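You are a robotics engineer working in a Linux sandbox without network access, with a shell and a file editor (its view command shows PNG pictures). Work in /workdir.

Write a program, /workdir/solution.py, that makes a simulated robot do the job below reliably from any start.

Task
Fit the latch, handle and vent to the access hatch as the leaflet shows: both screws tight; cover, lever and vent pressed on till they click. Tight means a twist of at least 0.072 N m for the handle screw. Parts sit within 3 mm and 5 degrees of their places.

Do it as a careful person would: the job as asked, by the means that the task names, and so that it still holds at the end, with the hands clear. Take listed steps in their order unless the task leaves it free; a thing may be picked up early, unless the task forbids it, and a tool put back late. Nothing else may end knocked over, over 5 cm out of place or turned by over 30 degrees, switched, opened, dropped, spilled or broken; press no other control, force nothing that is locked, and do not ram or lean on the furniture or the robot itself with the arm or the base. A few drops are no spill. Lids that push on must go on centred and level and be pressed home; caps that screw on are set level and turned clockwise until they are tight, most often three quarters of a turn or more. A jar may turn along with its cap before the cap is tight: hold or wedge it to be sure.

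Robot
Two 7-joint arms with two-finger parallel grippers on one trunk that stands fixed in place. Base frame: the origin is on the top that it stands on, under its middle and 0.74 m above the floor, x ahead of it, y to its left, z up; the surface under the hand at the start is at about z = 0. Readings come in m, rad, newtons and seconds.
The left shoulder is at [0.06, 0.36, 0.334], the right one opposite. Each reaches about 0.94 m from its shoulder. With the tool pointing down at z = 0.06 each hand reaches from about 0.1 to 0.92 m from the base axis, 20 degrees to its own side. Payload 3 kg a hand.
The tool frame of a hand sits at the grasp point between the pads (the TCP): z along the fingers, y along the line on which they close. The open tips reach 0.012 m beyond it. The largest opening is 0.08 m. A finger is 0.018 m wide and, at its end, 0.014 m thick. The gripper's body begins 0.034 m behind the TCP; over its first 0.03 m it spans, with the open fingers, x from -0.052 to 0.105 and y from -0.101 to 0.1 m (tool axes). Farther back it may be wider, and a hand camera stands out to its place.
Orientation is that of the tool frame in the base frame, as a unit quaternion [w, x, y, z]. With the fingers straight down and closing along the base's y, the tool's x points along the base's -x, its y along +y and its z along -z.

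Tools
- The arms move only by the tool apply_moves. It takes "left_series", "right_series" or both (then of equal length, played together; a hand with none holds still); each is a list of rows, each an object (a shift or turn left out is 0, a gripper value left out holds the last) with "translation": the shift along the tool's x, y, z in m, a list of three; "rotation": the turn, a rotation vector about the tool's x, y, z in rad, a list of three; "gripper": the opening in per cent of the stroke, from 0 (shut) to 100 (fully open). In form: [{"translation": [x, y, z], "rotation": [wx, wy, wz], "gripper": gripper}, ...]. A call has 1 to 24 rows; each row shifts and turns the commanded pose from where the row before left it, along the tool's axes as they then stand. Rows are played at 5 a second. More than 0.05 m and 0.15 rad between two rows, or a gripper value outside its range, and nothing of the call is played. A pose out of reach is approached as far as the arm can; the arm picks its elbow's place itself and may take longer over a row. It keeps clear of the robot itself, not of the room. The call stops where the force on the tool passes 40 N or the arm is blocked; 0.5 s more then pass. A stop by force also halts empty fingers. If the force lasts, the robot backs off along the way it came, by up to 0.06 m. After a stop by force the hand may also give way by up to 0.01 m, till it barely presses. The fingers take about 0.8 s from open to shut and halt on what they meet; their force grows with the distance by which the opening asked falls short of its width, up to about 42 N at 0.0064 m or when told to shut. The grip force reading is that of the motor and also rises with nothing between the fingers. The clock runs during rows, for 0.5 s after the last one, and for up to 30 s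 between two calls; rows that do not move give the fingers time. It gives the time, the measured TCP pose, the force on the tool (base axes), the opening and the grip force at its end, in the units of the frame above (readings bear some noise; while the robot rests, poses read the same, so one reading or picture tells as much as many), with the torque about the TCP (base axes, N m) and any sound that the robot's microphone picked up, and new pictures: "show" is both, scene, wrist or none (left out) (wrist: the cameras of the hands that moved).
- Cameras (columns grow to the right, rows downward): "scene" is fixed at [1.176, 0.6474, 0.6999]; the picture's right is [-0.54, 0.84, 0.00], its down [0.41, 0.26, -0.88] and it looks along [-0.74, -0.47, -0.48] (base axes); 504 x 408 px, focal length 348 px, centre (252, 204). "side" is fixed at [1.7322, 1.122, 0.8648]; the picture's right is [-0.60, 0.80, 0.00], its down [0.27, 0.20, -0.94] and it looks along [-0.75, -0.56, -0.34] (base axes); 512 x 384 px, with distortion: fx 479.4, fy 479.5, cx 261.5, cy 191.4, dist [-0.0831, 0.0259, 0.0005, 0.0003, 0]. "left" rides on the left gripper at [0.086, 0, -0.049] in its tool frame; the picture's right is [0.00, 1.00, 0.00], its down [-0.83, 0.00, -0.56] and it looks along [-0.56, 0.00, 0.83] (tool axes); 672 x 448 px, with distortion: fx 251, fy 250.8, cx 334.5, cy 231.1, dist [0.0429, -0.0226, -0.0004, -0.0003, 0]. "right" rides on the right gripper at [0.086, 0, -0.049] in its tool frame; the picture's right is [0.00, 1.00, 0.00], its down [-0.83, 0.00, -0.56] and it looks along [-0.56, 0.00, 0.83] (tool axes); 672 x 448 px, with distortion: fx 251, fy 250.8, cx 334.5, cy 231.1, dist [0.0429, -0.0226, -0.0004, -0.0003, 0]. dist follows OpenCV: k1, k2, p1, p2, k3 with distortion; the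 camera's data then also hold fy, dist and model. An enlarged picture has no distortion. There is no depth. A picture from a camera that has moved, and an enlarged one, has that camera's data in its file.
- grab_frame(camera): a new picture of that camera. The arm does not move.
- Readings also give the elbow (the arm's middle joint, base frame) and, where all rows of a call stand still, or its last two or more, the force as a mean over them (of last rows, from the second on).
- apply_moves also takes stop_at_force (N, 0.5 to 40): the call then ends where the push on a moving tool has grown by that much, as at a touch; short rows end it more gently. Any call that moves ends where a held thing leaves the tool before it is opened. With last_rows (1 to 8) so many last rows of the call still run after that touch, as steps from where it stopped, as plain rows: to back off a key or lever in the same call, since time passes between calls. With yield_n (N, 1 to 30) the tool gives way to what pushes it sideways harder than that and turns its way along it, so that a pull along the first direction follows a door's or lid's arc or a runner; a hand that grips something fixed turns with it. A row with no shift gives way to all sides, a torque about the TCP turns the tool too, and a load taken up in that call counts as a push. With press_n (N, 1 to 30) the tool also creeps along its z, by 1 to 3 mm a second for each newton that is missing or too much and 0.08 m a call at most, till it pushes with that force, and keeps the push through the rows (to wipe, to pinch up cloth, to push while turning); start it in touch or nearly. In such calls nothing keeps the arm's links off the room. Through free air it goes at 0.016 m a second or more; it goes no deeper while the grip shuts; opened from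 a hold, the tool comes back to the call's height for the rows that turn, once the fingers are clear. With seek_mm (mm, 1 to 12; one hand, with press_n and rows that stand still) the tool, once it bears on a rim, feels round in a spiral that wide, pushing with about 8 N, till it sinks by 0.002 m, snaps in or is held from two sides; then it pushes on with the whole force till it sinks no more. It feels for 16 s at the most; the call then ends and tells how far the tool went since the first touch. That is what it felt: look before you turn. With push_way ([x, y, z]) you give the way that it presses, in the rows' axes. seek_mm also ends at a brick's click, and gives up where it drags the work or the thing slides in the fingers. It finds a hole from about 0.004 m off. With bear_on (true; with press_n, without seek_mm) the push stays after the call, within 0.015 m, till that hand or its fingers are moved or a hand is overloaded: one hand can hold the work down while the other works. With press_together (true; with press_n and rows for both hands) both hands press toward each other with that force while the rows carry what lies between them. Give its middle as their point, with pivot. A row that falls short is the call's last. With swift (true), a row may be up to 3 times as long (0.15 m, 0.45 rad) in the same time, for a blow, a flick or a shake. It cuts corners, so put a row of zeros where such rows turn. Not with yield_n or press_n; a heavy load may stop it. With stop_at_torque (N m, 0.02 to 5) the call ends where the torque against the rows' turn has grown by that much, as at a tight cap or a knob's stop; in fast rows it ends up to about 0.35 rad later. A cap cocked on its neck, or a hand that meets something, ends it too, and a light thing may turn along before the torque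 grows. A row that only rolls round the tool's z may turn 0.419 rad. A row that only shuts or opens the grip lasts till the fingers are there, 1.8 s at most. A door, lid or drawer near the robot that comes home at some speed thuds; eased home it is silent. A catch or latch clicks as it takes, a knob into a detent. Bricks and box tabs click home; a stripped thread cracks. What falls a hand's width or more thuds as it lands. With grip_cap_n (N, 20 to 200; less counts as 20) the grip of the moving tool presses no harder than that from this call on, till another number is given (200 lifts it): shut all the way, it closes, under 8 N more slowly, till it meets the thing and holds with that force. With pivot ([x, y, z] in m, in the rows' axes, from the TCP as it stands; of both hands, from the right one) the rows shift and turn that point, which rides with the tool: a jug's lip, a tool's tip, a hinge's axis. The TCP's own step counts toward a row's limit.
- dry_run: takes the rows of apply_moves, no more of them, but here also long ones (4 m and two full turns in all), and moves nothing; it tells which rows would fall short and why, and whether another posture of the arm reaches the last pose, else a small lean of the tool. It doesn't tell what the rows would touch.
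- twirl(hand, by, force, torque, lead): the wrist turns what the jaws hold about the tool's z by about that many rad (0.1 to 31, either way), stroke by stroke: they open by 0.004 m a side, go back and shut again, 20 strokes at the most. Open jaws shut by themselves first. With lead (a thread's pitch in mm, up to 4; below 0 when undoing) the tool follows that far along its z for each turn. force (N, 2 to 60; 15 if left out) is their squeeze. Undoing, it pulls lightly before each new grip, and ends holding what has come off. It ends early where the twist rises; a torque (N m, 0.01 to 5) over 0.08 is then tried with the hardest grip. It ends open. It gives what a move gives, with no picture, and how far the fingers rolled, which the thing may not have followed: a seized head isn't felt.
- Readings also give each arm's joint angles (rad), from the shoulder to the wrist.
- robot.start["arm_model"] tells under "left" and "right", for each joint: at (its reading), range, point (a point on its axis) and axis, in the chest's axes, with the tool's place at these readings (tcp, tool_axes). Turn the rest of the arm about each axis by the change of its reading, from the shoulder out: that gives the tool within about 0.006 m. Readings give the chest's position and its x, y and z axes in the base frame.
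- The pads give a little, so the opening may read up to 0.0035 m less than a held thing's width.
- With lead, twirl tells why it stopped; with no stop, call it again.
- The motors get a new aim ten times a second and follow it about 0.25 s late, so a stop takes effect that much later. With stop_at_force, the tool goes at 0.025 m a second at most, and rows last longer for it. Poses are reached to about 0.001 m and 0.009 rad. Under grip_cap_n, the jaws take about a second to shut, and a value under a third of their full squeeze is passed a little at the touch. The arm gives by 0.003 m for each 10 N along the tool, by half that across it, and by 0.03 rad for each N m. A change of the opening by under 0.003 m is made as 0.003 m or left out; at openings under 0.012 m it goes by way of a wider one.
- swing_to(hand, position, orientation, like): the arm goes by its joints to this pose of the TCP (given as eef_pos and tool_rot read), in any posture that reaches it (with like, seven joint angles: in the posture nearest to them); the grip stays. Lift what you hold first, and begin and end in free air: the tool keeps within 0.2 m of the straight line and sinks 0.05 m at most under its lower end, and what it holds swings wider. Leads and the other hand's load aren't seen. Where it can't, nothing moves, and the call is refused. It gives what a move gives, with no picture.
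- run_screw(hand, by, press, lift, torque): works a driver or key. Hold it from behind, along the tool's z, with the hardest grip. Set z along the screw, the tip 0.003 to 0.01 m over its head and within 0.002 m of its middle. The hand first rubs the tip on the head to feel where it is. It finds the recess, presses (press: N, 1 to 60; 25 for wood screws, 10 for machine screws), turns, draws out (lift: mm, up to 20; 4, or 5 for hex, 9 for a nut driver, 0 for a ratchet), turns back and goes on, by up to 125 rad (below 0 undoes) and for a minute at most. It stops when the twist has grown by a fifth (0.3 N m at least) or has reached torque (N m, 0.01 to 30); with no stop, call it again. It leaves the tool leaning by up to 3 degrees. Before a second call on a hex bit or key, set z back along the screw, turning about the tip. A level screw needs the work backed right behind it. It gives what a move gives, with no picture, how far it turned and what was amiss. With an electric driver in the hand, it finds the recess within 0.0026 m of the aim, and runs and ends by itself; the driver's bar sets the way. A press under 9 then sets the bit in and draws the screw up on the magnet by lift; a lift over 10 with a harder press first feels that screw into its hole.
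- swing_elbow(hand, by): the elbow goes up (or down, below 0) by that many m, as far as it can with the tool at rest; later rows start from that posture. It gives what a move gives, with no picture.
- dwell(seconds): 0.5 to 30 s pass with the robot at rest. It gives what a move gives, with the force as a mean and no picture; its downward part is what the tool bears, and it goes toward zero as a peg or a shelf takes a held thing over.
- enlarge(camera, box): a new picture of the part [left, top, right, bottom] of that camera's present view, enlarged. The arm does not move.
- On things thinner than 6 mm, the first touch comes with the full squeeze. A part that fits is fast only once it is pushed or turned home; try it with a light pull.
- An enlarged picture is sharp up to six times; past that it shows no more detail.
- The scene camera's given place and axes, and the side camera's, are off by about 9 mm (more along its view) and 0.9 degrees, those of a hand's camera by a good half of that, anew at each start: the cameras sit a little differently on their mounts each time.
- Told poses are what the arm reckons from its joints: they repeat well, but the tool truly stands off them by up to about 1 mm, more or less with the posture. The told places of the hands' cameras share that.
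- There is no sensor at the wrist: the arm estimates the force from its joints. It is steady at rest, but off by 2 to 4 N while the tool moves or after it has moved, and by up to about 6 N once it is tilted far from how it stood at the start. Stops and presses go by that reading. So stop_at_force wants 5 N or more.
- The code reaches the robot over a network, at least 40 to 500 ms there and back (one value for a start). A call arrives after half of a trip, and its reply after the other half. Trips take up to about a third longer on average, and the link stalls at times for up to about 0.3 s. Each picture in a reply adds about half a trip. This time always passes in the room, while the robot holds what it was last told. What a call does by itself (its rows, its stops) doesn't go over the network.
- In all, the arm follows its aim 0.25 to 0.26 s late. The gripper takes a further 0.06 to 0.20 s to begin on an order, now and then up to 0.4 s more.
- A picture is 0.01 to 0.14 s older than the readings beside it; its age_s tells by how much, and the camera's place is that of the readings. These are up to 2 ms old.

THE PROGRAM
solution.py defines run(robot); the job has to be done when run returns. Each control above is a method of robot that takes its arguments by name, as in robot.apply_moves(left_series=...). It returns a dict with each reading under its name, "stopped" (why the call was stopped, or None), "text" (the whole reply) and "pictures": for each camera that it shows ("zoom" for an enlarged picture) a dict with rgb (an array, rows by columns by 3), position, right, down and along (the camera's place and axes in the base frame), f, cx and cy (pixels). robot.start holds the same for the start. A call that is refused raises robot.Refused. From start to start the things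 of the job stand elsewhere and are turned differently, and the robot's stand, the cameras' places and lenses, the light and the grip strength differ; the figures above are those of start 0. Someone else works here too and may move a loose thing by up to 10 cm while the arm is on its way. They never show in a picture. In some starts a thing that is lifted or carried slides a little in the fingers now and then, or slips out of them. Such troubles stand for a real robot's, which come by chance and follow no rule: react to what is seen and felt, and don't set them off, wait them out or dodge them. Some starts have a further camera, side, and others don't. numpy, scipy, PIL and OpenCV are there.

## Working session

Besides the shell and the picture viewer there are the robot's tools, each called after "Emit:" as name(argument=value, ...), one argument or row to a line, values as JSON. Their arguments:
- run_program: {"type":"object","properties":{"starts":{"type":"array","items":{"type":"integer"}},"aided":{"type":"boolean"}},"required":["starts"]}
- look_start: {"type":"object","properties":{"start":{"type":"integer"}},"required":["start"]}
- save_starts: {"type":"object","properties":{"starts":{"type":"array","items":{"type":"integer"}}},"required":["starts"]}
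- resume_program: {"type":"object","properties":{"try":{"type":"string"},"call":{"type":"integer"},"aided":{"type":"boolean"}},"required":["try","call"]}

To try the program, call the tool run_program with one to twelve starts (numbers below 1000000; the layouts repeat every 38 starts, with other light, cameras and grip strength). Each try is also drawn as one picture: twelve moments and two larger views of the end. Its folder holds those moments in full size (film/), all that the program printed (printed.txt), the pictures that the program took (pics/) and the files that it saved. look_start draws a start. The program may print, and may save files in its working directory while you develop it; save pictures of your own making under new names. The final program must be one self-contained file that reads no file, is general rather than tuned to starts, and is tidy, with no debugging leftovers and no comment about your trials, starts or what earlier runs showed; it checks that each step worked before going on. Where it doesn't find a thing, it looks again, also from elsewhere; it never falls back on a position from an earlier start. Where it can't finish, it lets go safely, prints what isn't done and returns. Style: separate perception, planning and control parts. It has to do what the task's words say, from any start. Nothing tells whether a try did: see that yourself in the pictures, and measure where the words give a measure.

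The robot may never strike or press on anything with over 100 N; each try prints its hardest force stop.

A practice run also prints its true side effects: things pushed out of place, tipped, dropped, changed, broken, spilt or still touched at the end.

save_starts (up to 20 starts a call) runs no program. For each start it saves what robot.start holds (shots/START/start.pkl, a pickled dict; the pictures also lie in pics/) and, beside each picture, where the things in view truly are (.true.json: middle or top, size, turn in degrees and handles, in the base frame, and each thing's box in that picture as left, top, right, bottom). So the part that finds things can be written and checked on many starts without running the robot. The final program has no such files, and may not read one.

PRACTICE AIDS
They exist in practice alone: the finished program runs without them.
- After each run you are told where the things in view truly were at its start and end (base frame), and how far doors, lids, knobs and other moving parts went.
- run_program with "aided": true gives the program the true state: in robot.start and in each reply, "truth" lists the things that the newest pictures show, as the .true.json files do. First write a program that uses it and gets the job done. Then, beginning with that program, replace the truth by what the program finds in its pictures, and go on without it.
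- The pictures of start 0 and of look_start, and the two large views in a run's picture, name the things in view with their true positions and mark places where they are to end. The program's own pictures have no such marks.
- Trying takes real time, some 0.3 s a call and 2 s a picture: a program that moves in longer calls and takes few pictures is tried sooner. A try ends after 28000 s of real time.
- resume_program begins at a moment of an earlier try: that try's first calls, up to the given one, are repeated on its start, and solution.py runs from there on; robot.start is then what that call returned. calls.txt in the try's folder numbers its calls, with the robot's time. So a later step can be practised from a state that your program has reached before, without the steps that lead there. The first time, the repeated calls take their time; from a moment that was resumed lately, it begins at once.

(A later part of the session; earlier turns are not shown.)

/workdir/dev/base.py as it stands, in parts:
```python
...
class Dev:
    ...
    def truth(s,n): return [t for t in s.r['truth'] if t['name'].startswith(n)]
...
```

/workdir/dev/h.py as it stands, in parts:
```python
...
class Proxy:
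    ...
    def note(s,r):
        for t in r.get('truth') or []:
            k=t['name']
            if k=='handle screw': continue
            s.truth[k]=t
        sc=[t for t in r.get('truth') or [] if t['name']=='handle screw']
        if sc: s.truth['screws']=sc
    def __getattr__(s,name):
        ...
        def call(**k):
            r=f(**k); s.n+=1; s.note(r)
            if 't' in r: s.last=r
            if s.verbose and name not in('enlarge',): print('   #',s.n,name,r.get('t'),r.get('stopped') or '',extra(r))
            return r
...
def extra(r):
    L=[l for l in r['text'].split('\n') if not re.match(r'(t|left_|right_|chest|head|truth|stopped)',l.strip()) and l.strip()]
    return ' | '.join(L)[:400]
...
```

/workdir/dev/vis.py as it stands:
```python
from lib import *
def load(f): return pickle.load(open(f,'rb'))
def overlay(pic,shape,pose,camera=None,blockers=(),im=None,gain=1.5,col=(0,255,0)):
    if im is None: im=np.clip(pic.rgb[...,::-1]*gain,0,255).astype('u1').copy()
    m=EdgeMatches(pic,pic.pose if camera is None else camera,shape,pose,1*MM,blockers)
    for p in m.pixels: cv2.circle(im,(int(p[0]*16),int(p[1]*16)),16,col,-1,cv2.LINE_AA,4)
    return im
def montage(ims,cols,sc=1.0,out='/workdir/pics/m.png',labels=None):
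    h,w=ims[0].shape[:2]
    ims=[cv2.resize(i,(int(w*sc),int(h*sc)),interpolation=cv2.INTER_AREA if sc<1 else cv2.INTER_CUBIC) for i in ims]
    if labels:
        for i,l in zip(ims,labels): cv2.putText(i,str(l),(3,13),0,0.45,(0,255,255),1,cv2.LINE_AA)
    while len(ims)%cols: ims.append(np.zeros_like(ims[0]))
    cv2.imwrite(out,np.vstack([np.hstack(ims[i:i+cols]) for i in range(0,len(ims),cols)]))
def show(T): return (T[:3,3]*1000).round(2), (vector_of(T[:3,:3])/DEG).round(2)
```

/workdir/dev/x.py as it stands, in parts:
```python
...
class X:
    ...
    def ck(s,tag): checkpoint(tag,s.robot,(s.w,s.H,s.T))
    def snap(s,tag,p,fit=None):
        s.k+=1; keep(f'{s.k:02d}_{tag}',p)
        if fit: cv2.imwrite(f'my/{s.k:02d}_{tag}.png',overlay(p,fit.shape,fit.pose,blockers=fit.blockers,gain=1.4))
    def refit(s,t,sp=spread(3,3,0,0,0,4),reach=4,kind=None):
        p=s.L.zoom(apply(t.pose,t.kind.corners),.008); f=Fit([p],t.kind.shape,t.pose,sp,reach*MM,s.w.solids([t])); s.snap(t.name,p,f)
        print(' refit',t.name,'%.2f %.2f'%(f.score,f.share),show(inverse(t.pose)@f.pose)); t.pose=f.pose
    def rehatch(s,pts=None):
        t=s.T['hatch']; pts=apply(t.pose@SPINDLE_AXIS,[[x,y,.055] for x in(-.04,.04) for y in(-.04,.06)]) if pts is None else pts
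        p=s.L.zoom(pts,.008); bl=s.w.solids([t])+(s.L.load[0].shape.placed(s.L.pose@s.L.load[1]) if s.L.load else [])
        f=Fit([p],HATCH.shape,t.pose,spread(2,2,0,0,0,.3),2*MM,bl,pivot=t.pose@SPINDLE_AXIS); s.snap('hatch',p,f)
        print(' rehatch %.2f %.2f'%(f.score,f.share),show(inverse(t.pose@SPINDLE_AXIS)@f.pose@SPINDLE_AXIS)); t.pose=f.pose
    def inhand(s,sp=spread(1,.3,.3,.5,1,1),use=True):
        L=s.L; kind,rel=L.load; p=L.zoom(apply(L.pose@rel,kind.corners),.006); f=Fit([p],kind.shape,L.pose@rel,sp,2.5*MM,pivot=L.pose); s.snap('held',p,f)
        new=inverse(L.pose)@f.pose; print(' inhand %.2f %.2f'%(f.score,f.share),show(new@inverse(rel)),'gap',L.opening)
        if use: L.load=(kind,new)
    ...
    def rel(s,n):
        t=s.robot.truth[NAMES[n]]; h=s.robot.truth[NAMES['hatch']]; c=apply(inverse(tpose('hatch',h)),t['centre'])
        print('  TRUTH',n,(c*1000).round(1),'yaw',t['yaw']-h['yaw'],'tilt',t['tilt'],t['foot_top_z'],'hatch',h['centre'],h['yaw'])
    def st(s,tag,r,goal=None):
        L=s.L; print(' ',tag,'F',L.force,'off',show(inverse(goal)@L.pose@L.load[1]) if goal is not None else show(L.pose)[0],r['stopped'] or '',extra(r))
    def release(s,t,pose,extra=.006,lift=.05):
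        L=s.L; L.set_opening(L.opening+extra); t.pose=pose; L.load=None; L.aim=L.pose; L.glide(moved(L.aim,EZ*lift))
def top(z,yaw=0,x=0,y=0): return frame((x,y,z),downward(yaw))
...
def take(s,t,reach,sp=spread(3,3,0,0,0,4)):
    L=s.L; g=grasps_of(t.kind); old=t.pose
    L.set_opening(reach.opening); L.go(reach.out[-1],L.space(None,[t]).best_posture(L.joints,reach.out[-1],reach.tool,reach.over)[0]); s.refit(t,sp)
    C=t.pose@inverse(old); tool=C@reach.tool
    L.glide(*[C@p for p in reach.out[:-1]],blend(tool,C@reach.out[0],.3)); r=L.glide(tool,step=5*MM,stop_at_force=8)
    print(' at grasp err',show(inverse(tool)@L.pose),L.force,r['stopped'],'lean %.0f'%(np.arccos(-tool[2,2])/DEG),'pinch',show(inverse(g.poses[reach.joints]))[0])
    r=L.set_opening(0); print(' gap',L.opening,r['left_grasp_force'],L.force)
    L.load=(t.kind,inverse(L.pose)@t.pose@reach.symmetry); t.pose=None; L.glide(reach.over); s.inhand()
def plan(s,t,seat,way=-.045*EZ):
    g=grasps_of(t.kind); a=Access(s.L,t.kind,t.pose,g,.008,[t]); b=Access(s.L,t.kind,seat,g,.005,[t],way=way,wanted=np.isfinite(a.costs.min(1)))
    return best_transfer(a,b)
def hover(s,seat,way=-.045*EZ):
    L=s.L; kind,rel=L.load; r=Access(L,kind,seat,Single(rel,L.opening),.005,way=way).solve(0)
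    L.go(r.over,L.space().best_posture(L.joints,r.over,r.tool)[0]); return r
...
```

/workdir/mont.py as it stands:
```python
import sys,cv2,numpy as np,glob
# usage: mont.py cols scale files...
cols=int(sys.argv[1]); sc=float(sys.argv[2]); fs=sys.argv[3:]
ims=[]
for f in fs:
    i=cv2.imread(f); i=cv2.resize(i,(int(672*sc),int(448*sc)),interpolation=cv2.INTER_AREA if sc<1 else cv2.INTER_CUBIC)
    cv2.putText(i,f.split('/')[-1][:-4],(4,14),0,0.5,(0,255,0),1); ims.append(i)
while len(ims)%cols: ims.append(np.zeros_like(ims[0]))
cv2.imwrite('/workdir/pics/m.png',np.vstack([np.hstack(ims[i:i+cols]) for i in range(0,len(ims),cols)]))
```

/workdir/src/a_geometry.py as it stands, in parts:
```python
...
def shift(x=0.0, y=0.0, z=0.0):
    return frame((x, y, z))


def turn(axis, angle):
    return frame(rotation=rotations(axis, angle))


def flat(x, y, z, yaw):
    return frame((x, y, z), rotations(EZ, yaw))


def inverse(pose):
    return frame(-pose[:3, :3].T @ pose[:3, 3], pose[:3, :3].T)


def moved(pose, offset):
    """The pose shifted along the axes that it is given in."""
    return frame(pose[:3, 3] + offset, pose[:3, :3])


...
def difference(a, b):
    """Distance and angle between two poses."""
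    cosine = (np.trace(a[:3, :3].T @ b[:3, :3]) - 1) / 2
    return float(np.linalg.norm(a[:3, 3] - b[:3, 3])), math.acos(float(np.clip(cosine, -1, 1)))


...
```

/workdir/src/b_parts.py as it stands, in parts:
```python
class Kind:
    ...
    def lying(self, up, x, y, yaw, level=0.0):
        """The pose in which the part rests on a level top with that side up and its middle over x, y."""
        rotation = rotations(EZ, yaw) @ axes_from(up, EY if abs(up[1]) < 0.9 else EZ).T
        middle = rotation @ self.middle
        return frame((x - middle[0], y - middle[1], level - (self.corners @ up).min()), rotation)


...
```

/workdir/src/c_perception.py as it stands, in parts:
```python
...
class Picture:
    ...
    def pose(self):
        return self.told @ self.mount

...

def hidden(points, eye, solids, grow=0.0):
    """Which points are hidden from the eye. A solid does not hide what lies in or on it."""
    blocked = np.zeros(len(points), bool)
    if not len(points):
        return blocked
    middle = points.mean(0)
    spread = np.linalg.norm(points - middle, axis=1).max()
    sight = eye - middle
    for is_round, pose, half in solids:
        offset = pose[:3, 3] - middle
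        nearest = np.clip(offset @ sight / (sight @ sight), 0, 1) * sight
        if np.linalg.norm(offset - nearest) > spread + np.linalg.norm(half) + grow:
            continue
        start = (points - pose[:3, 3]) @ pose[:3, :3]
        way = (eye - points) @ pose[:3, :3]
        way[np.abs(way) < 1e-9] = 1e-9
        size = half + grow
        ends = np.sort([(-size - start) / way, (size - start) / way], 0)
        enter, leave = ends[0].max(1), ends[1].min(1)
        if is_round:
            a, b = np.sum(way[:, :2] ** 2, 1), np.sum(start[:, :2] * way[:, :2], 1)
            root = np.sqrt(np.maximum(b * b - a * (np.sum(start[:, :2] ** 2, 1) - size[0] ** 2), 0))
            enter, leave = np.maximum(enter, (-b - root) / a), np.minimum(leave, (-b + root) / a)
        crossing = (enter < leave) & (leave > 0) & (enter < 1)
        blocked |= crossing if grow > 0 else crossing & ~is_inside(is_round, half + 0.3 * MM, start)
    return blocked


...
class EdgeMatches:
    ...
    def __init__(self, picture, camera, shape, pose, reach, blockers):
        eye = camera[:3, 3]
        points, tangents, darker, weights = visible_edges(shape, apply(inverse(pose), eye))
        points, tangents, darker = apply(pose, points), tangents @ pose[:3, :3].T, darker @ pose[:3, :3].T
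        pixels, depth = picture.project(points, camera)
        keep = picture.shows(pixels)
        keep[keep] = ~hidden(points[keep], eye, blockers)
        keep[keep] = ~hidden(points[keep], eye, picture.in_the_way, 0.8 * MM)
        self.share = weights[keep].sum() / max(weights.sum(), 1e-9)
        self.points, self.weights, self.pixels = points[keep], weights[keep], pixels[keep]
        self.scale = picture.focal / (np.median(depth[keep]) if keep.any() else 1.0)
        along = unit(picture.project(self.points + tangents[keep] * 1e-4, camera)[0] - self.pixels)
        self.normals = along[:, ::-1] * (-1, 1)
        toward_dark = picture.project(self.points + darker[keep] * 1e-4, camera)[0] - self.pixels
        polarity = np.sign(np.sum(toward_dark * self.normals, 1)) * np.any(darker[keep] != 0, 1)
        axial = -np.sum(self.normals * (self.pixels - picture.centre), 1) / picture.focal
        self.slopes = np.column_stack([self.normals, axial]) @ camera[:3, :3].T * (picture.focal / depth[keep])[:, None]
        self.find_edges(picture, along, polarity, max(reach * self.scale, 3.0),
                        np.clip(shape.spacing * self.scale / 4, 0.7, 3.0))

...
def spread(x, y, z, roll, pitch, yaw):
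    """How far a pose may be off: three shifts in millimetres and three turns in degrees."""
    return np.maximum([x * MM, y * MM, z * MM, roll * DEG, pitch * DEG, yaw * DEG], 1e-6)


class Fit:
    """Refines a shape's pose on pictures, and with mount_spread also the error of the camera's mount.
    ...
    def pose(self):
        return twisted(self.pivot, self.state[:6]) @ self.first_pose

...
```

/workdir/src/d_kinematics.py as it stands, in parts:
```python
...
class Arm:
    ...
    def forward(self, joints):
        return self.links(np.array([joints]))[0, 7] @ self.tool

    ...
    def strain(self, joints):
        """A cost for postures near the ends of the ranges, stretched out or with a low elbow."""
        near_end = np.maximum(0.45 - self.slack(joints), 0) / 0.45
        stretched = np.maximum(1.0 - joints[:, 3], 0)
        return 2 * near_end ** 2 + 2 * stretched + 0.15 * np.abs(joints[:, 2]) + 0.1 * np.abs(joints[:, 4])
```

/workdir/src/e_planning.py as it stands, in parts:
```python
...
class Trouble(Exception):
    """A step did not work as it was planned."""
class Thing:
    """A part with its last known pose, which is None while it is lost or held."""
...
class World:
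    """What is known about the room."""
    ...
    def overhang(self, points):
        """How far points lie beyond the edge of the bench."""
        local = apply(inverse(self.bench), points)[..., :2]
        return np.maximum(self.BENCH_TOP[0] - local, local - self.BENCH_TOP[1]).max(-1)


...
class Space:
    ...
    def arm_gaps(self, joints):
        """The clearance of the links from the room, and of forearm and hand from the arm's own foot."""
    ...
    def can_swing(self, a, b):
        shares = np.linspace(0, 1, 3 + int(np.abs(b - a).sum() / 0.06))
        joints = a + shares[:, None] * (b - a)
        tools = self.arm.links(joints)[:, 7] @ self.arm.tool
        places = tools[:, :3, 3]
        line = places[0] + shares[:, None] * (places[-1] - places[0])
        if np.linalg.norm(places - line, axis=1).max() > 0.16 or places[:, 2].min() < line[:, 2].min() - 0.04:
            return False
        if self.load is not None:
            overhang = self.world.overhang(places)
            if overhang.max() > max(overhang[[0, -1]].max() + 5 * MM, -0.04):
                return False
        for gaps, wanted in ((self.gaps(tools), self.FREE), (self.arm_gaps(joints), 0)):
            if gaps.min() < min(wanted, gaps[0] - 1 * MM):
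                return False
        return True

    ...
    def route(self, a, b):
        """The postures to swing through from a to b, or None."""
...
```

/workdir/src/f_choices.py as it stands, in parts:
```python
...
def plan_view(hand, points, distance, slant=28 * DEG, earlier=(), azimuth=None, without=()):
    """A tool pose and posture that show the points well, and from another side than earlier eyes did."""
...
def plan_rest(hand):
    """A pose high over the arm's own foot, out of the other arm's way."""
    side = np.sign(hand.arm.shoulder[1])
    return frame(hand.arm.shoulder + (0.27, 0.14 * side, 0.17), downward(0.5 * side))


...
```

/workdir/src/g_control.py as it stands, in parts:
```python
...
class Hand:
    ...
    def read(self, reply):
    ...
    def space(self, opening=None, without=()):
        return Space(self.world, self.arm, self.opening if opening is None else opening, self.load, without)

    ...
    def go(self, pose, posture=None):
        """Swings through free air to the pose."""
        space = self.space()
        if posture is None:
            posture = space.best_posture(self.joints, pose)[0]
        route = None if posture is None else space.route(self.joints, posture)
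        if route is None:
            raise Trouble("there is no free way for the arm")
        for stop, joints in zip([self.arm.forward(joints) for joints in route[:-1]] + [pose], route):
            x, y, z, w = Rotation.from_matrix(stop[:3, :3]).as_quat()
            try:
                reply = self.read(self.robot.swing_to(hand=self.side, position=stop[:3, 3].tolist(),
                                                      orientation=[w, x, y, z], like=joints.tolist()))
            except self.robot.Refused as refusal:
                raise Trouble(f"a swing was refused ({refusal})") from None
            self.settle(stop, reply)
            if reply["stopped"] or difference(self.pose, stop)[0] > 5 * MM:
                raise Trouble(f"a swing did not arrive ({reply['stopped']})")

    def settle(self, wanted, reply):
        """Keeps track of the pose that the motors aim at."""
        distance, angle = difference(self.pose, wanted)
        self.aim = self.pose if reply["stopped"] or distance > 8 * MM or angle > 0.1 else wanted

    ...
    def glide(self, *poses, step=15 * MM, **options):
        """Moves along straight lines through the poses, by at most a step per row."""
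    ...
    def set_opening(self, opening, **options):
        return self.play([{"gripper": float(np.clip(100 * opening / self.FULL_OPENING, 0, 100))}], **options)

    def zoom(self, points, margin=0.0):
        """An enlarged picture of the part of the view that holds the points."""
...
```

View /workdir/pics/m.png

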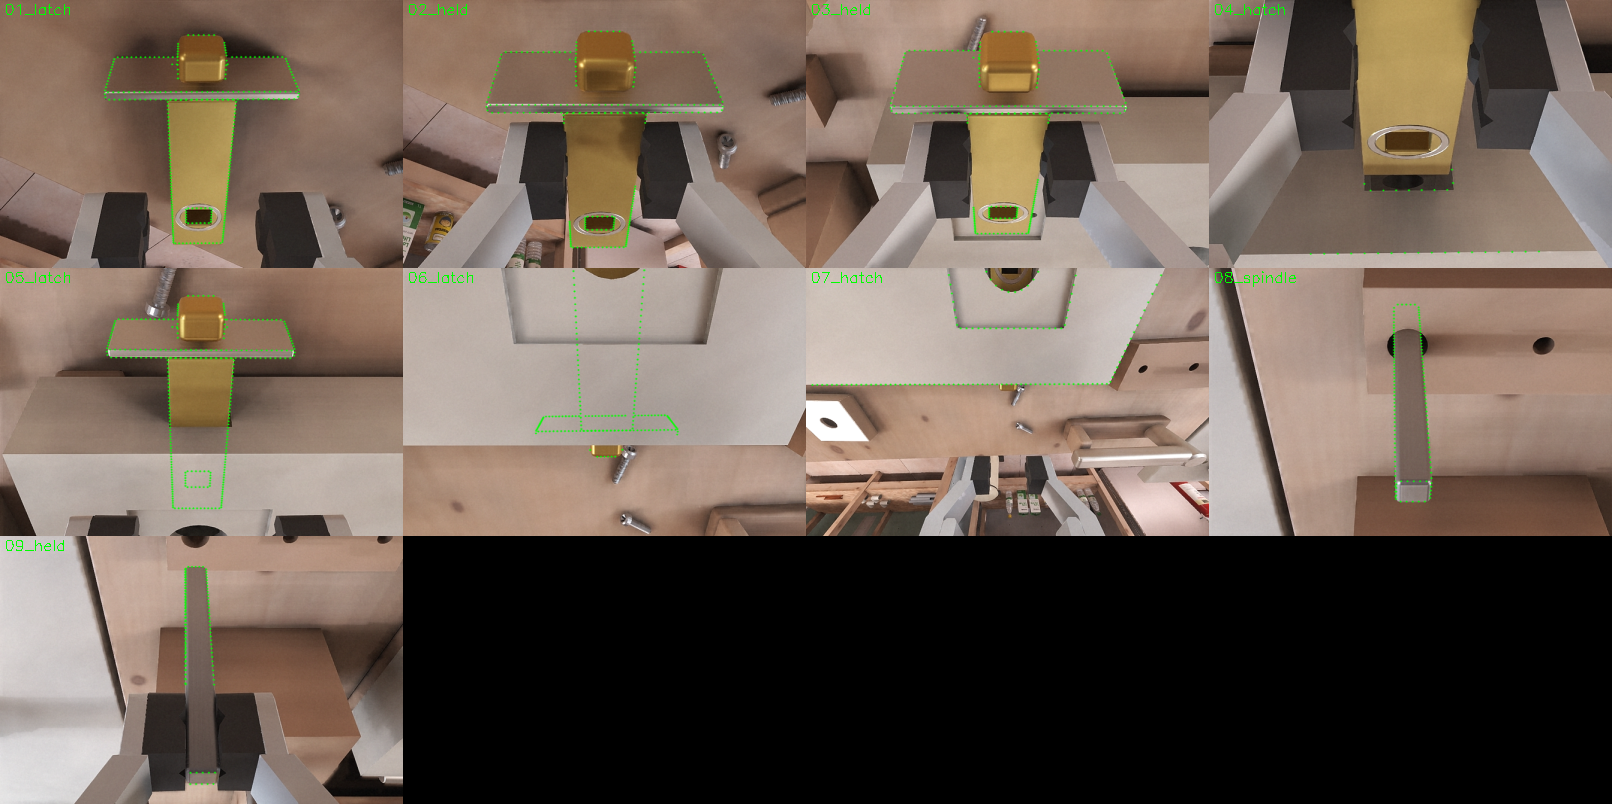

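```bash
cd /workdir; python3 - <<'E'
p='/workdir/dev/h.py'
s=open(p).read()
s=s.replace("""            r=f(**k); s.n+=1; s.note(r)
""","""            try: r=f(**k)
            except s.Refused as e:
                h=k.get('hand','left'); print('REFUSED',name,{a:np.round(b,3).tolist() if not isinstance(b,str) and a[-6:]!='series' else '' for a,b in k.items()},'from',s.last.get(h+'_joint angles'),s.last.get(h+'_eef_pos'),e); raise
            s.n+=1; s.note(r)
            with open('log.pkl','ab') as o: pickle.dump((s.n,name,k,{a:b for a,b in r.items() if a!='pictures'}),o)
""")
s=s.replace("(t|left_|right_|chest|head|truth|stopped)","(t:|left_|right_|left joints|right joints|chest|head|truth|stopped)")
open(p,'w').write(s)
E
cat > dev/exp.py <<'E'
from x import *
def run(robot):
    s=X(robot,'/workdir/runs/010_start12/my/ck_latch.pkl'); L=s.L; T=s.T; h=T['hatch']
    t=T['spindle']; seat=lambda z=0: h.pose@SPINDLE_AXIS@shift(z=.054+z)
    _,a,b=s.plan(t,seat()); s.take(t,a,spread(2,2,.3,3,3,5)); s.ck('sp1'); 
    r=s.hover(seat()); S=r.symmetry; s.rehatch(); s.inhand()
E
```

```text
(no output)
```

Emit:
resume_program(
  try="010_start12",
  call=39,
  aided=true,
)

```text
start 12: the program crashed; ended at 79 s after 12 calls; force stops 0; side effects: hatch spindle is still touched; picture: runs/011_start12/film.png
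truly, at the start (base frame, m): access hatch middle [0.517, 0.104, 0.029], turned 177.0 degrees; tubular latch middle [0.525, 0.288, 0.009], turned 40.0 degrees; square spindle middle [0.261, 0.212, 0.04], turned 180.0 degrees; spring cassette middle [0.81, 0.22, 0.005], turned -17.0 degrees; inner rose plate middle [0.737, 0.135, 0.005], turned 3.0 degrees; handle screw middle [0.439, 0.292, 0.003], turned 143.0 degrees; handle screw middle [0.449, 0.242, 0.003], turned 136.0 degrees; rose cover middle [0.661, 0.26, 0.008], turned -94.0 degrees; lever handle middle [0.334, 0.293, 0.034], turned -90.0 degrees; round vent middle [0.792, 0.282, 0.011], turned -180.0 degrees; access hatch leaflet middle [0.528, -0.114, 0.203], turned 180.0 degrees; electric cross screwdriver middle [0.293, 0.091, 0.159], turned 180.0 degrees; heating manifold leaflet middle [0.522, -0.331, 0.203], turned 0.0 degrees
truly, at the end (base frame, m): access hatch middle [0.518, 0.095, 0.029], turned 179.0 degrees; tubular latch middle [0.464, 0.242, 0.009], turned 178.0 degrees; square spindle middle [0.361, 0.184, 0.204], turned -135.0 degrees; spring cassette middle [0.81, 0.22, 0.005], turned -17.0 degrees; inner rose plate middle [0.737, 0.135, 0.005], turned 3.0 degrees; handle screw middle [0.442, 0.311, 0.003], turned -89.0 degrees; rose cover middle [0.661, 0.26, 0.008], turned -94.0 degrees; lever handle middle [0.334, 0.293, 0.034], turned -90.0 degrees; round vent middle [0.792, 0.282, 0.011], turned -180.0 degrees; electric cross screwdriver middle [0.293, 0.091, 0.159], turned 180.0 degrees; way bar (green end pushed in: it drives in; red: o middle [0.293, 0.096, 0.108], slid to 0.005 (shut -0.005, open 0.005); electric cross screwdriver shaft middle [0.293, 0.09, 0.055],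 turned to -0.0 degrees (shut 0.0, open 360.0); access hatch leaflet middle [0.528, -0.114, 0.203], turned 180.0 degrees; heating manifold leaflet middle [0.522, -0.331, 0.203], turned 0.0 degrees
truly, parts that move: way bar (green end pushed in: it drives in; red: o slides from -5 (shut) to 5 (open) mm: 5 at the start, 5 to 5 on the way, 5 at the end; electric cross screwdriver shaft turns from 0 (shut) to 360 (open) degrees: -0 at the start, -0 to -0 on the way, -0 at the end
 refit spindle 0.76 1.00 (array([ 0.16,  0.38, -0.08]), array([-0.95, -0.04, -0.18]))
 at grasp err (array([-0.14,  0.24, -0.19]), array([-0.13,  0.15, -0.  ])) [ 0.1 -0.5 -1.4] None lean 7 pinch [ 3.52  0.   29.77]
 gap 0.0078 45.2 [-0.2  0.2  0. ]
 inhand 0.89 0.68 (array([-1.01,  0.15, -0.57]), array([-0.53,  0.2 ,  0.07])) gap 0.0078
CHECKPOINT sp1 call 49 t 75.2
REFUSED swing_to {'hand': '', 'position': [0.455, 0.148, 0.139], 'orientation': [0.066, 0.023, 0.998, -0.005], 'like': [0.522, 0.048, -0.035, 2.651, -0.152, 0.323, 0.582]} from [-0.518, -0.44, 0.791, 2.656, -2.334, -0.524, 1.965] [0.353, 0.1867, 0.2335] it found no way there; nothing moved
Traceback (most recent call last):
  File "<string>", line 6, in run
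  File "/workdir/dev/x.py", line 73, in hover
    L.go(r.over,L.space().best_posture(L.joints,r.over,r.tool)[0]); return r
    ~~~~^^^^^^^^^^^^^^^^^^^^^^^^^^^^^^^^^^^^^^^^^^^^^^^^^^^^^^^^^^
  File "/workdir/src/g_control.py", line 55, in go
    raise Trouble(f"a swing was refused ({refusal})") from None
lib.Trouble: a swing was refused (it found no way there; nothing moved)
```

```bash
cd /workdir; cat > dev/exp.py <<'E'
from x import *
def run(robot):
    robot=Proxy(robot); w=World(); H={k:Hand(robot,k,w) for k in('left','right')}; L=H['left']
    w.bench=shift(.292,.09); w.things=[Thing('hatch',HATCH,flat(.517,.108,0,-.05)),Thing('driver',DRIVER,w.bench@DRIVER_IN_HOLDER)]
    H['right'].go(plan_rest(H['right']))
    def sw(q):
        T=L.arm.forward(q); x,y,z,ww=Rotation.from_matrix(T[:3,:3]).as_quat(); t=robot.last['t']; q0=L.joints
        try: r=L.read(robot._r.swing_to(hand='left',position=T[:3,3].tolist(),orientation=[ww,x,y,z],like=q.tolist())); robot.last=r
        except robot.Refused as e: print('  refused',q0.round(2),'->',q.round(2),e); return False
        print('  ok dq',(L.joints-q).round(2),'step %.2f time %.1f'%(np.abs(q-q0).max(),r['t']-t),extra(r)); return True
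    a=np.array([-0.518, -0.44, 0.791, 2.656, -2.334, -0.524, 1.965]); b=np.array([0.522, 0.048, -0.035, 2.651, -0.152, 0.323, 0.582])
    J=a+np.linspace(0,1,9)[:,None]*(b-a)
    for q in J: T=L.arm.forward(q); print(show(T)[0],'lean %.0f'%(np.arccos(-T[2,2])/DEG),L.space().arm_gaps(q[None]))
    q0=L.joints
    for q in L.space().route(q0,a):
        if not sw(q):
            q0=L.joints
            for k in(1,2,3,4): sw(q0+(q-q0)*k/4)
    if not sw(b):
        for q in J[2::2]: sw(q)
    sw(a)
E
```

```text
(no output)
```

Emit:
run_program(
  starts=[12],
  aided=true,
)

```text
start 12: the program ran to its end; ended at 15 s after 5 calls; force stops 0; side effects: none; picture: runs/012_start12/film.png
truly, at the start (base frame, m): access hatch middle [0.517, 0.104, 0.029], turned 177.0 degrees; tubular latch middle [0.525, 0.288, 0.009], turned 40.0 degrees; square spindle middle [0.261, 0.212, 0.04], turned 180.0 degrees; spring cassette middle [0.81, 0.22, 0.005], turned -17.0 degrees; inner rose plate middle [0.737, 0.135, 0.005], turned 3.0 degrees; handle screw middle [0.439, 0.292, 0.003], turned 143.0 degrees; handle screw middle [0.449, 0.242, 0.003], turned 136.0 degrees; rose cover middle [0.661, 0.26, 0.008], turned -94.0 degrees; lever handle middle [0.334, 0.293, 0.034], turned -90.0 degrees; round vent middle [0.792, 0.282, 0.011], turned -180.0 degrees; access hatch leaflet middle [0.528, -0.114, 0.203], turned 180.0 degrees; electric cross screwdriver middle [0.293, 0.091, 0.159], turned 180.0 degrees; heating manifold leaflet middle [0.522, -0.331, 0.203], turned 0.0 degrees
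truly, at the end (base frame, m): access hatch middle [0.517, 0.104, 0.029], turned 177.0 degrees; tubular latch middle [0.525, 0.288, 0.009], turned 40.0 degrees; square spindle middle [0.261, 0.212, 0.04], turned 180.0 degrees; spring cassette middle [0.81, 0.22, 0.005], turned -17.0 degrees; inner rose plate middle [0.737, 0.135, 0.005], turned 3.0 degrees; handle screw middle [0.439, 0.292, 0.003], turned 143.0 degrees; handle screw middle [0.449, 0.242, 0.003], turned 136.0 degrees; rose cover middle [0.661, 0.26, 0.008], turned -94.0 degrees; lever handle middle [0.334, 0.293, 0.034], turned -90.0 degrees; round vent middle [0.792, 0.282, 0.011], turned -180.0 degrees; electric cross screwdriver middle [0.293, 0.091, 0.159], turned 180.0 degrees; access hatch leaflet middle [0.528, -0.114, 0.203], turned 180.0 degrees; heating manifold leaflet middle [0.522, -0.331, 0.203], turned 0.0 degrees
[353.26 186.37 233.74] lean 23 [0.0773]
[382.71 138.93 250.93] lean 32 [0.0911]
[413.36 108.61 267.59] lean 39 [0.085]
[443.02  94.82 275.67] lean 41 [0.0845]
[468.09  94.52 270.15] lean 40 [0.0905]
[484.37 103.59 249.96] lean 35 [0.1019]
[488.32 117.85 217.79] lean 28 [0.0812]
[478.27 133.64 178.79] lean 18 [0.0626]
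[455.12 147.94 138.93] lean 8 [0.0452]
  ok dq [ 0.   -0.   -0.01  0.01  0.03 -0.   -0.03] step 1.76 time 3.3 
  ok dq [-0.03 -0.02  0.02  0.    0.03 -0.01 -0.02] step 0.63 time 1.6 
  ok dq [ 0.01 -0.   -0.01  0.   -0.    0.    0.  ] step 2.15 time 3.8 
  ok dq [-0.03 -0.02  0.02  0.01  0.04 -0.01 -0.04] step 2.18 time 3.7
```

```bash
cd /workdir; python3 - <<'E'
p='/workdir/src/g_control.py'
s=open(p).read()
i=s.index("        for stop, joints in zip([self.arm.forward"); j=s.index("    def settle")
s=s[:i]+'''        for joints in route[:-1]:
            self.swing(self.arm.forward(joints), joints)
        self.swing(pose, route[-1])

    def swing(self, pose, joints, halvings=2):
        x, y, z, w = Rotation.from_matrix(pose[:3, :3]).as_quat()
        try:
            reply = self.read(self.robot.swing_to(hand=self.side, position=pose[:3, 3].tolist(),
                                                  orientation=[w, x, y, z], like=joints.tolist()))
        except self.robot.Refused as refusal:
            if not halvings:
                raise Trouble(f"a swing was refused ({refusal})") from None
            half_way = (self.joints + joints) / 2
            self.swing(self.arm.forward(half_way), half_way, halvings - 1)
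            return self.swing(pose, joints, halvings - 1)
        self.settle(pose, reply)
        if reply["stopped"] or difference(self.pose, pose)[0] > 5 * MM:
            raise Trouble(f"a swing did not arrive ({reply['stopped']})")

'''+s[j:]
open(p,'w').write(s)
p='/workdir/src/e_planning.py'
s=open(p).read()
s=s.replace('''            overhang = self.world.overhang(places)
            if overhang.max() > max(overhang[[0, -1]].max() + 5 * MM, -0.04):
                return False
''','''            overhang, leans = self.world.overhang(places), np.arccos(-tools[:, 2, 2].clip(-1, 1))
            if overhang.max() > max(overhang[[0, -1]].max() + 5 * MM, -0.04):
                return False
            if leans.max() > leans[[0, -1]].max() + 25 * DEG:
                return False
''')
open(p,'w').write(s)
p='/workdir/dev/x.py'
s=open(p).read()
s=s.replace("        H['right'].go(plan_rest","""        for i,t in enumerate(robot.truth.get('screws',[])):
            P=SCREW.lying(SCREW.ups[0],0,0,0); a=math.atan2(P[1,2],P[0,2])
            T[f'screw{i}']=Thing('screw',SCREW,SCREW.lying(SCREW.ups[0],*t['centre'][:2],(t['yaw']+90)*DEG-a)); w.things.append(T[f'screw{i}'])
        H['right'].go(plan_rest""")
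open(p,'w').write(s)
E
cat > dev/exp.py <<'E'
from x import *
def run(robot):
    s=X(robot); L=s.L; T=s.T; h=T['hatch']
    seat=lambda back=0: h.pose@shift(-.062,.0377+back,.0235)
    t=T['latch']; way=-h.pose[:3,1]; _,a,b=s.plan(t,seat(.027),way*.058); s.take(t,a)
    s.hover(seat(.027),way*.058); s.inhand()
    r=L.glide(s.tool(seat(.08))); s.inhand(); r=L.glide(s.tool(seat(.078)))
    r=L.glide(s.tool(seat(.027)),step=5*MM,stop_at_force=10); s.st('in',r,seat())
    s.release(t,L.pose@L.load[1],.012)
    L.set_opening(.024)
    p0=t.pose@top(.0135,-np.pi/2,y=.0603+.009+.006); p1=seat()@top(.0135,-np.pi/2,y=.0603+.009)
    if difference(p0,L.pose)[1]>2: p0=p0@turn(EZ,np.pi); p1=p1@turn(EZ,np.pi)
    L.glide(moved(p0,EZ*.05),p0)
    r=L.glide(p1,step=3*MM,stop_at_force=8); s.st('push',r); print(show(inverse(seat())@L.pose)[0])
    L.glide(p0,moved(p0,EZ*.05)); t.pose=seat(); s.rehatch(); s.rel('latch'); s.ck('latch')
    t=T['spindle']; seat=lambda z=0: h.pose@SPINDLE_AXIS@shift(z=.054+z)
    _,a,b=s.plan(t,seat()); s.take(t,a,spread(2,2,.3,3,3,5)); r=s.hover(seat()); S=r.symmetry; s.rehatch(); s.inhand()
    r=L.glide(s.tool(seat(.028)@S)); s.st('before',r,seat()@S)
    r=L.glide(s.tool(seat(-.02)@S),step=5*MM,stop_at_force=8); s.st('in',r,seat()@S)
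    s.release(t,L.pose@L.load[1]); s.refit(t,spread(1,1,.5,3,3,3)); print(show(inverse(seat()@S)@t.pose)); s.rel('spindle'); s.ck('spindle')
    for n,z0,deep in(('cassette',.0505,0),('plate',.0525,.002)):
        t=T[n]; seat=lambda z=0: h.pose@SPINDLE_AXIS@shift(z=z0+z)
        _,a,b=s.plan(t,seat()); s.take(t,a); r=s.hover(seat()); S=r.symmetry; s.rehatch(); s.inhand()
        r=L.glide(s.tool(seat(-deep)@S),step=5*MM,stop_at_force=8); s.st('in',r,seat()@S)
        s.release(t,L.pose@L.load[1],.005); s.refit(t,spread(.5,.5,5,1,1,1),8); print(show(inverse(h.pose@SPINDLE_AXIS@S)@t.pose)); s.rel(n); s.rel('spindle'); s.ck(n)
E
```

```text
(no output)
```

Emit:
run_program(
  starts=[12],
  aided=true,
)

```text
start 12: the program crashed; ended at 101 s after 66 calls; force stops 0; side effects: hatch spring is still touched; picture: runs/013_start12/film.png
truly, at the start (base frame, m): access hatch middle [0.517, 0.104, 0.029], turned 177.0 degrees; tubular latch middle [0.525, 0.288, 0.009], turned 40.0 degrees; square spindle middle [0.261, 0.212, 0.04], turned 180.0 degrees; spring cassette middle [0.81, 0.22, 0.005], turned -17.0 degrees; inner rose plate middle [0.737, 0.135, 0.005], turned 3.0 degrees; handle screw middle [0.439, 0.292, 0.003], turned 143.0 degrees; handle screw middle [0.449, 0.242, 0.003], turned 136.0 degrees; rose cover middle [0.661, 0.26, 0.008], turned -94.0 degrees; lever handle middle [0.334, 0.293, 0.034], turned -90.0 degrees; round vent middle [0.792, 0.282, 0.011], turned -180.0 degrees; access hatch leaflet middle [0.528, -0.114, 0.203], turned 180.0 degrees; electric cross screwdriver middle [0.293, 0.091, 0.159], turned 180.0 degrees; heating manifold leaflet middle [0.522, -0.331, 0.203], turned 0.0 degrees
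truly, at the end (base frame, m): access hatch middle [0.517, 0.104, 0.029], turned 177.0 degrees; tubular latch middle [0.458, 0.176, 0.031], turned 177.0 degrees; square spindle middle [0.457, 0.149, 0.054], turned 177.0 degrees; spring cassette middle [0.81, 0.22, 0.055], turned -17.0 degrees; inner rose plate middle [0.737, 0.135, 0.005], turned 3.0 degrees; handle screw middle [0.439, 0.291, 0.003], turned -152.0 degrees; handle screw middle [0.449, 0.242, 0.003], turned 136.0 degrees; rose cover middle [0.661, 0.26, 0.008], turned -94.0 degrees; lever handle middle [0.334, 0.293, 0.034], turned -90.0 degrees; round vent middle [0.792, 0.282, 0.011], turned -180.0 degrees; knob insert middle [0.93, 0.24, 0.008], turned 180.0 degrees; flow knob middle [0.93, 0.16, 0.013], turned 180.0 degrees; trim sleeve middle [0.93, 0.07, 0.021], turned 180.0 degrees; retaining nut middle [1.005, 0.125, 0.007], turned 180.0 degrees; diverter cartridge middle [1.005, 0.051, 0.034], turned 180.0 degrees; inlet cap middle [1.065, 0.285, 0.01], turned 180.0 degrees
truly, parts that move: electric cross screwdriver shaft turns from 0 (shut) to 360 (open) degrees: -0 at the start, -0 to -0 on the way, -0 at the end
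it spindle 0.76 1.00 (array([-0.11,  0.79, -0.35]), array([-0.95, -0.04, -0.25]))
 at grasp err (array([-0.26, -0.23,  0.36]), array([-0.13, -0.18,  0.08])) [0.9 0.7 0.8] None lean 7 pinch [ 3.52  0.   29.77]
 gap 0.008 44.9 [0.7 0.5 0.5]
 inhand 0.91 0.70 (array([-0.58, -0.34, -0.61]), array([-0.32, -0.  , -0.19])) gap 0.008
REFUSED swing_to {'hand': '', 'position': [0.48, 0.212, 0.307], 'orientation': [-0.148, 0.691, 0.681, -0.191], 'like': [-1.255, -0.027, 1.507, 2.096, 0.195, 1.51, -1.398]} from [-1.595, 0.85, 2.473, 2.979, 1.719, -0.468, -2.723] [0.3372, 0.1721, 0.2574] it found no way there; nothing moved
REFUSED swing_to {'hand': '', 'position': [0.45, 0.043, 0.287], 'orientation': [0.325, 0.698, 0.565, -0.296], 'like': [-1.425, 0.412, 1.99, 2.538, 0.957, 0.521, -2.06]} from [-1.595, 0.85, 2.473, 2.979, 1.719, -0.468, -2.723] [0.3372, 0.1721, 0.2574] it found no way there; nothing moved
 rehatch 0.90 0.48 (array([0.1 , 0.35, 0.  ]), array([0.  , 0.  , 0.04]))
 inhand 0.87 0.69 (array([-0.89,  0.17,  0.56]), array([0.25, 1.9 , 0.55])) gap 0.008
  before F [0.9 0.3 0.3] off (array([ 0.45,  0.03, 28.02]), array([ 0.05,  0.16, -0.14]))  
  in F [ 0.4 -0.9  0. ] off (array([0.6 , 1.04, 0.22]), array([ 0.05,  0.16, -0.14])) stopped in row 8 (left hand): the force on the tool changed by as much as was asked; the commanded pose now lies on the row's line, as far along as the tool got 
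 refit spindle 0.72 0.88 (array([-1.78, -1.26, -0.54]), array([-0.47,  6.25,  1.1 ]))
(array([-1.19, -0.22, -0.31]), array([-0.41,  6.41,  0.97]))
  TRUTH spindle [-62.3  37.3  54. ] yaw 0.0 tilt 0 [0.018, 0.09] hatch [0.517, 0.104, 0.029] 177.0
CHECKPOINT spindle call 56 t 87.0
 refit cassette 0.87 1.00 (array([ 0.19, -0.03,  0.  ]), array([0.  , 0.  , 0.11]))
 at grasp err (array([0.21, 0.12, 0.65]), array([ 0.1 , -0.13,  0.02])) [0.6 0.7 0.5] None lean 0 pinch [-0.    0.    7.75]
 gap 0.0223 45.2 [0.6 0.9 0.7]
 inhand 0.83 0.78 (array([-0.27,  0.16, -0.81]), array([-0.03,  0.89, -0.01])) gap 0.0223
Traceback (most recent call last):
  File "<string>", line 23, in run
  File "/workdir/dev/x.py", line 76, in hover
    L.go(r.over,L.space().best_posture(L.joints,r.over,r.tool)[0]); return r
         ^^^^^^
AttributeError: 'NoneType' object has no attribute 'over'
```

```bash
cd /workdir; R=$(ls -d runs/* | tail -1); cut -c1-220 $R/printed.txt | head -22; python3 mont.py 5 0.48 $R/my/*.png
```

```text
mount (array([-3.97,  0.55,  4.99]), array([-0.29,  0.5 ,  0.12])) (array([516.97, 108.25,   0.  ]), array([ 0.  ,  0.  , -3.05])) 0.9569589201758828
 refit latch 0.86 1.00 (array([ 0.37, -0.99,  0.  ]), array([-0.  , -0.  ,  0.07]))
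 at grasp err (array([0.21, 0.11, 0.1 ]), array([ 0.1 , -0.05,  0.13])) [ 0.6 -0.7  0.2] None lean 0 pinch [-43.    0.   25.7]
 gap 0.019 44.8 [ 0.8 -0.8  0.4]
 inhand 0.91 0.89 (array([ 0.26,  0.21, -0.33]), array([ 0.24, -0.12,  0.55])) gap 0.019
 inhand 0.89 0.89 (array([-0.19, -0.01,  0.28]), array([-0.13,  1.76, -0.14])) gap 0.019
 inhand 0.89 0.89 (array([-0.15,  0.01,  0.15]), array([0.02, 0.05, 0.03])) gap 0.019
  in F [ 1.1  0.7 -1.8] off (array([ 0.23, 27.76,  0.4 ]), array([ 0.04,  0.06, -0.16]))  
  push F [-0.1  1.3  0.5] off [461.  218.2  36.9]  
[ 0.25 69.12 13.4 ]
 rehatch 0.81 0.21 (array([-0.3 , -0.27, -0.  ]), array([0.  , 0.  , 0.02]))
  TRUTH latch [-62.6  63.3  31. ] yaw 0.0 tilt 0 [0.022, 0.041] hatch [0.517, 0.104, 0.029] 177.0
CHECKPOINT latch call 35 t 52.3
 refit spindle 0.76 1.00 (array([-0.11,  0.79, -0.35]), array([-0.95, -0.04, -0.25]))
 at grasp err (array([-0.26, -0.23,  0.36]), array([-0.13, -0.18,  0.08])) [0.9 0.7 0.8] None lean 7 pinch [ 3.52  0.   29.77]
 gap 0.008 44.9 [0.7 0.5 0.5]
 inhand 0.91 0.70 (array([-0.58, -0.34, -0.61]), array([-0.32, -0.  , -0.19])) gap 0.008
REFUSED swing_to {'hand': '', 'position': [0.48, 0.212, 0.307], 'orientation': [-0.148, 0.691, 0.681, -0.191], 'like': [-1.255, -0.027, 1.507, 2.096, 0.195, 1.51, -1.398]} from [-1.595, 0.85, 2.473, 2.979, 1.719, -0.468,
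REFUSED swing_to {'hand': '', 'position': [0.45, 0.043, 0.287], 'orientation': [0.325, 0.698, 0.565, -0.296], 'like': [-1.425, 0.412, 1.99, 2.538, 0.957, 0.521, -2.06]} from [-1.595, 0.85, 2.473, 2.979, 1.719, -0.468, -2
 rehatch 0.90 0.48 (array([0.1 , 0.35, 0.  ]), array([0.  , 0.  , 0.04]))
 inhand 0.87 0.69 (array([-0.89,  0.17,  0.56]), array([0.25, 1.9 , 0.55])) gap 0.008
  before F [0.9 0.3 0.3] off (array([ 0.45,  0.03, 28.02]), array([ 0.05,  0.16, -0.14]))  
```

View /workdir/pics/m.png

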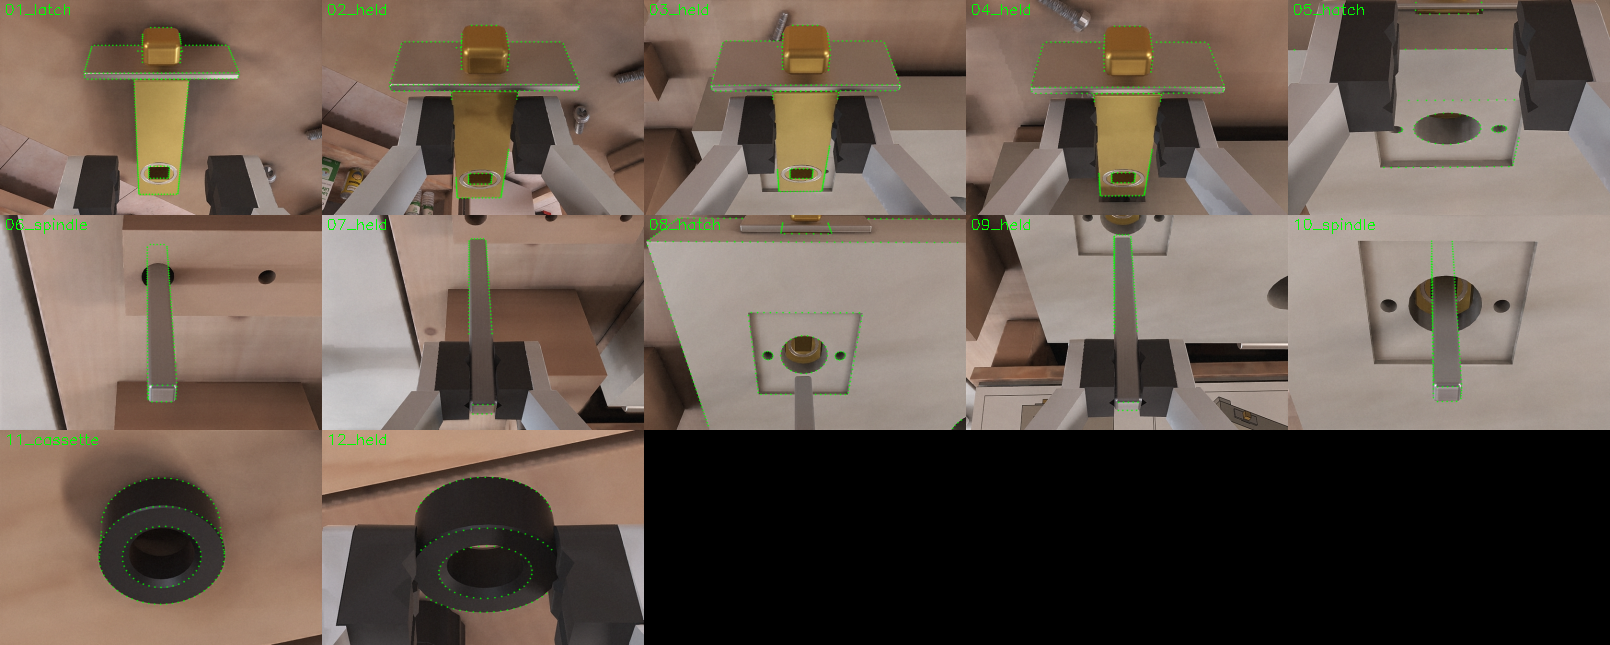

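```bash
cd /workdir; python3 - <<'E'
p='/workdir/src/c_perception.py'
s=open(p).read()
s=s.replace('''def hidden(points, eye, solids, grow=0.0):
    """Which points are hidden from the eye. A solid does not hide what lies in or on it."""''','''def hidden(points, eye, solids, grow=0.0):
    """Which points are hidden from the eye. Unless it is grown, a solid does not hide what lies in it."""''')
s=s.replace("blocked |= crossing if grow > 0 else","blocked |= crossing if grow else")
s=s.replace("~hidden(points[keep], eye, blockers)","~hidden(points[keep], eye, blockers, -0.5 * MM)")
open(p,'w').write(s)
p='/workdir/src/d_kinematics.py'
s=open(p).read()
s=s.replace('''        return 2 * near_end ** 2 + 2 * stretched + 0.15 * np.abs(joints[:, 2]) + 0.1 * np.abs(joints[:, 4])''',
'''        twisted_round = np.maximum(np.abs(joints[:, [2, 4]]) - 1.4, 0).sum(1) + 3 * np.maximum(0.1 - joints[:, 5], 0)
        return 1.2 * near_end ** 2 + 2 * stretched + twisted_round + 0.1 * np.abs(joints[:, [2, 4]]).sum(1)''')
s=s.replace("stretched out or with a low elbow","stretched out or twisted round")
open(p,'w').write(s)
E
cat > dev/exp.py <<'E'
from x import *
def run(robot):
    s=X(robot); L=s.L; T=s.T; h=T['hatch']; s.inhand=lambda sp=spread(1,.3,1,.5,1,1),f=s.inhand: f(sp)
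    seat=lambda back=0: h.pose@shift(-.062,.0377+back,.0235)
    t=T['latch']; way=-h.pose[:3,1]; _,a,b=s.plan(t,seat(.027),way*.058); s.take(t,a)
    s.hover(seat(.027),way*.058); s.inhand()
    r=L.glide(s.tool(seat(.078)))
    r=L.glide(s.tool(seat(.027)),step=5*MM,stop_at_force=10); s.st('in',r,seat())
    s.release(t,L.pose@L.load[1],.012)
    L.set_opening(.024)
    p0=t.pose@top(.0135,-np.pi/2,y=.0603+.009+.006); p1=seat()@top(.0135,-np.pi/2,y=.0603+.009)
    if difference(p0,L.pose)[1]>2: p0=p0@turn(EZ,np.pi); p1=p1@turn(EZ,np.pi)
    L.glide(moved(p0,EZ*.05),p0)
    r=L.glide(p1,step=3*MM,stop_at_force=8)
    L.glide(p0,moved(p0,EZ*.05)); t.pose=seat(); s.rel('latch'); s.ck('latch')
    t=T['spindle']; seat=lambda z=0: h.pose@SPINDLE_AXIS@shift(z=.054+z)
    _,a,b=s.plan(t,seat()); s.take(t,a,spread(2,2,.3,3,3,5)); print(L.joints); r=s.hover(seat()); S=r.symmetry; s.rehatch(); s.inhand()
    r=L.glide(s.tool(seat(.028)@S))
    r=L.glide(s.tool(seat(-.02)@S),step=5*MM,stop_at_force=8); s.st('in',r,seat()@S)
    s.release(t,seat()@S); s.refit(t,spread(1,1,.1,.1,.1,3)); print(show(inverse(seat()@S)@t.pose)); s.rel('spindle'); s.ck('spindle')
    for n,z0,deep in(('cassette',.0525,.0015),('plate',.0535,.003)):
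        t=T[n]; seat=lambda z=0: h.pose@SPINDLE_AXIS@shift(z=z0+z)
        _,a,b=s.plan(t,seat(-.001)); s.take(t,a); r=s.hover(seat()); S=r.symmetry; s.rehatch(); s.inhand()
        r=L.glide(s.tool(seat(-deep)@S),step=5*MM,stop_at_force=8); s.st('in',r,seat()@S)
        s.release(t,L.pose@L.load[1],.005); s.refit(t,spread(.5,.5,5,1,1,1),8); print(show(inverse(h.pose@SPINDLE_AXIS@S)@t.pose)); s.rel(n); s.rel('spindle'); s.ck(n)
    for n in('screw0','screw1'):
        t=T[n]; c=t.middle; pts=c+np.array([[.02,.02,0],[-.02,-.02,0],[.02,-.02,0],[-.02,.02,0]]); L.set_opening(.08); L.go(*plan_view(L,pts,.16)); p=L.zoom(pts)
        fs=[Fit([p],SCREW.shape,SCREW.lying(SCREW.ups[0],c[0],c[1],a),spread(3,3,0,0,0,15),4*MM) for a in np.arange(12)*np.pi/6]; f=max(fs,key=lambda f:f.score); t.pose=f.pose; s.snap(n,p,f); print(n,f.score,show(f.pose))
    s.ck('screws')
E
```

```text
(no output)
```

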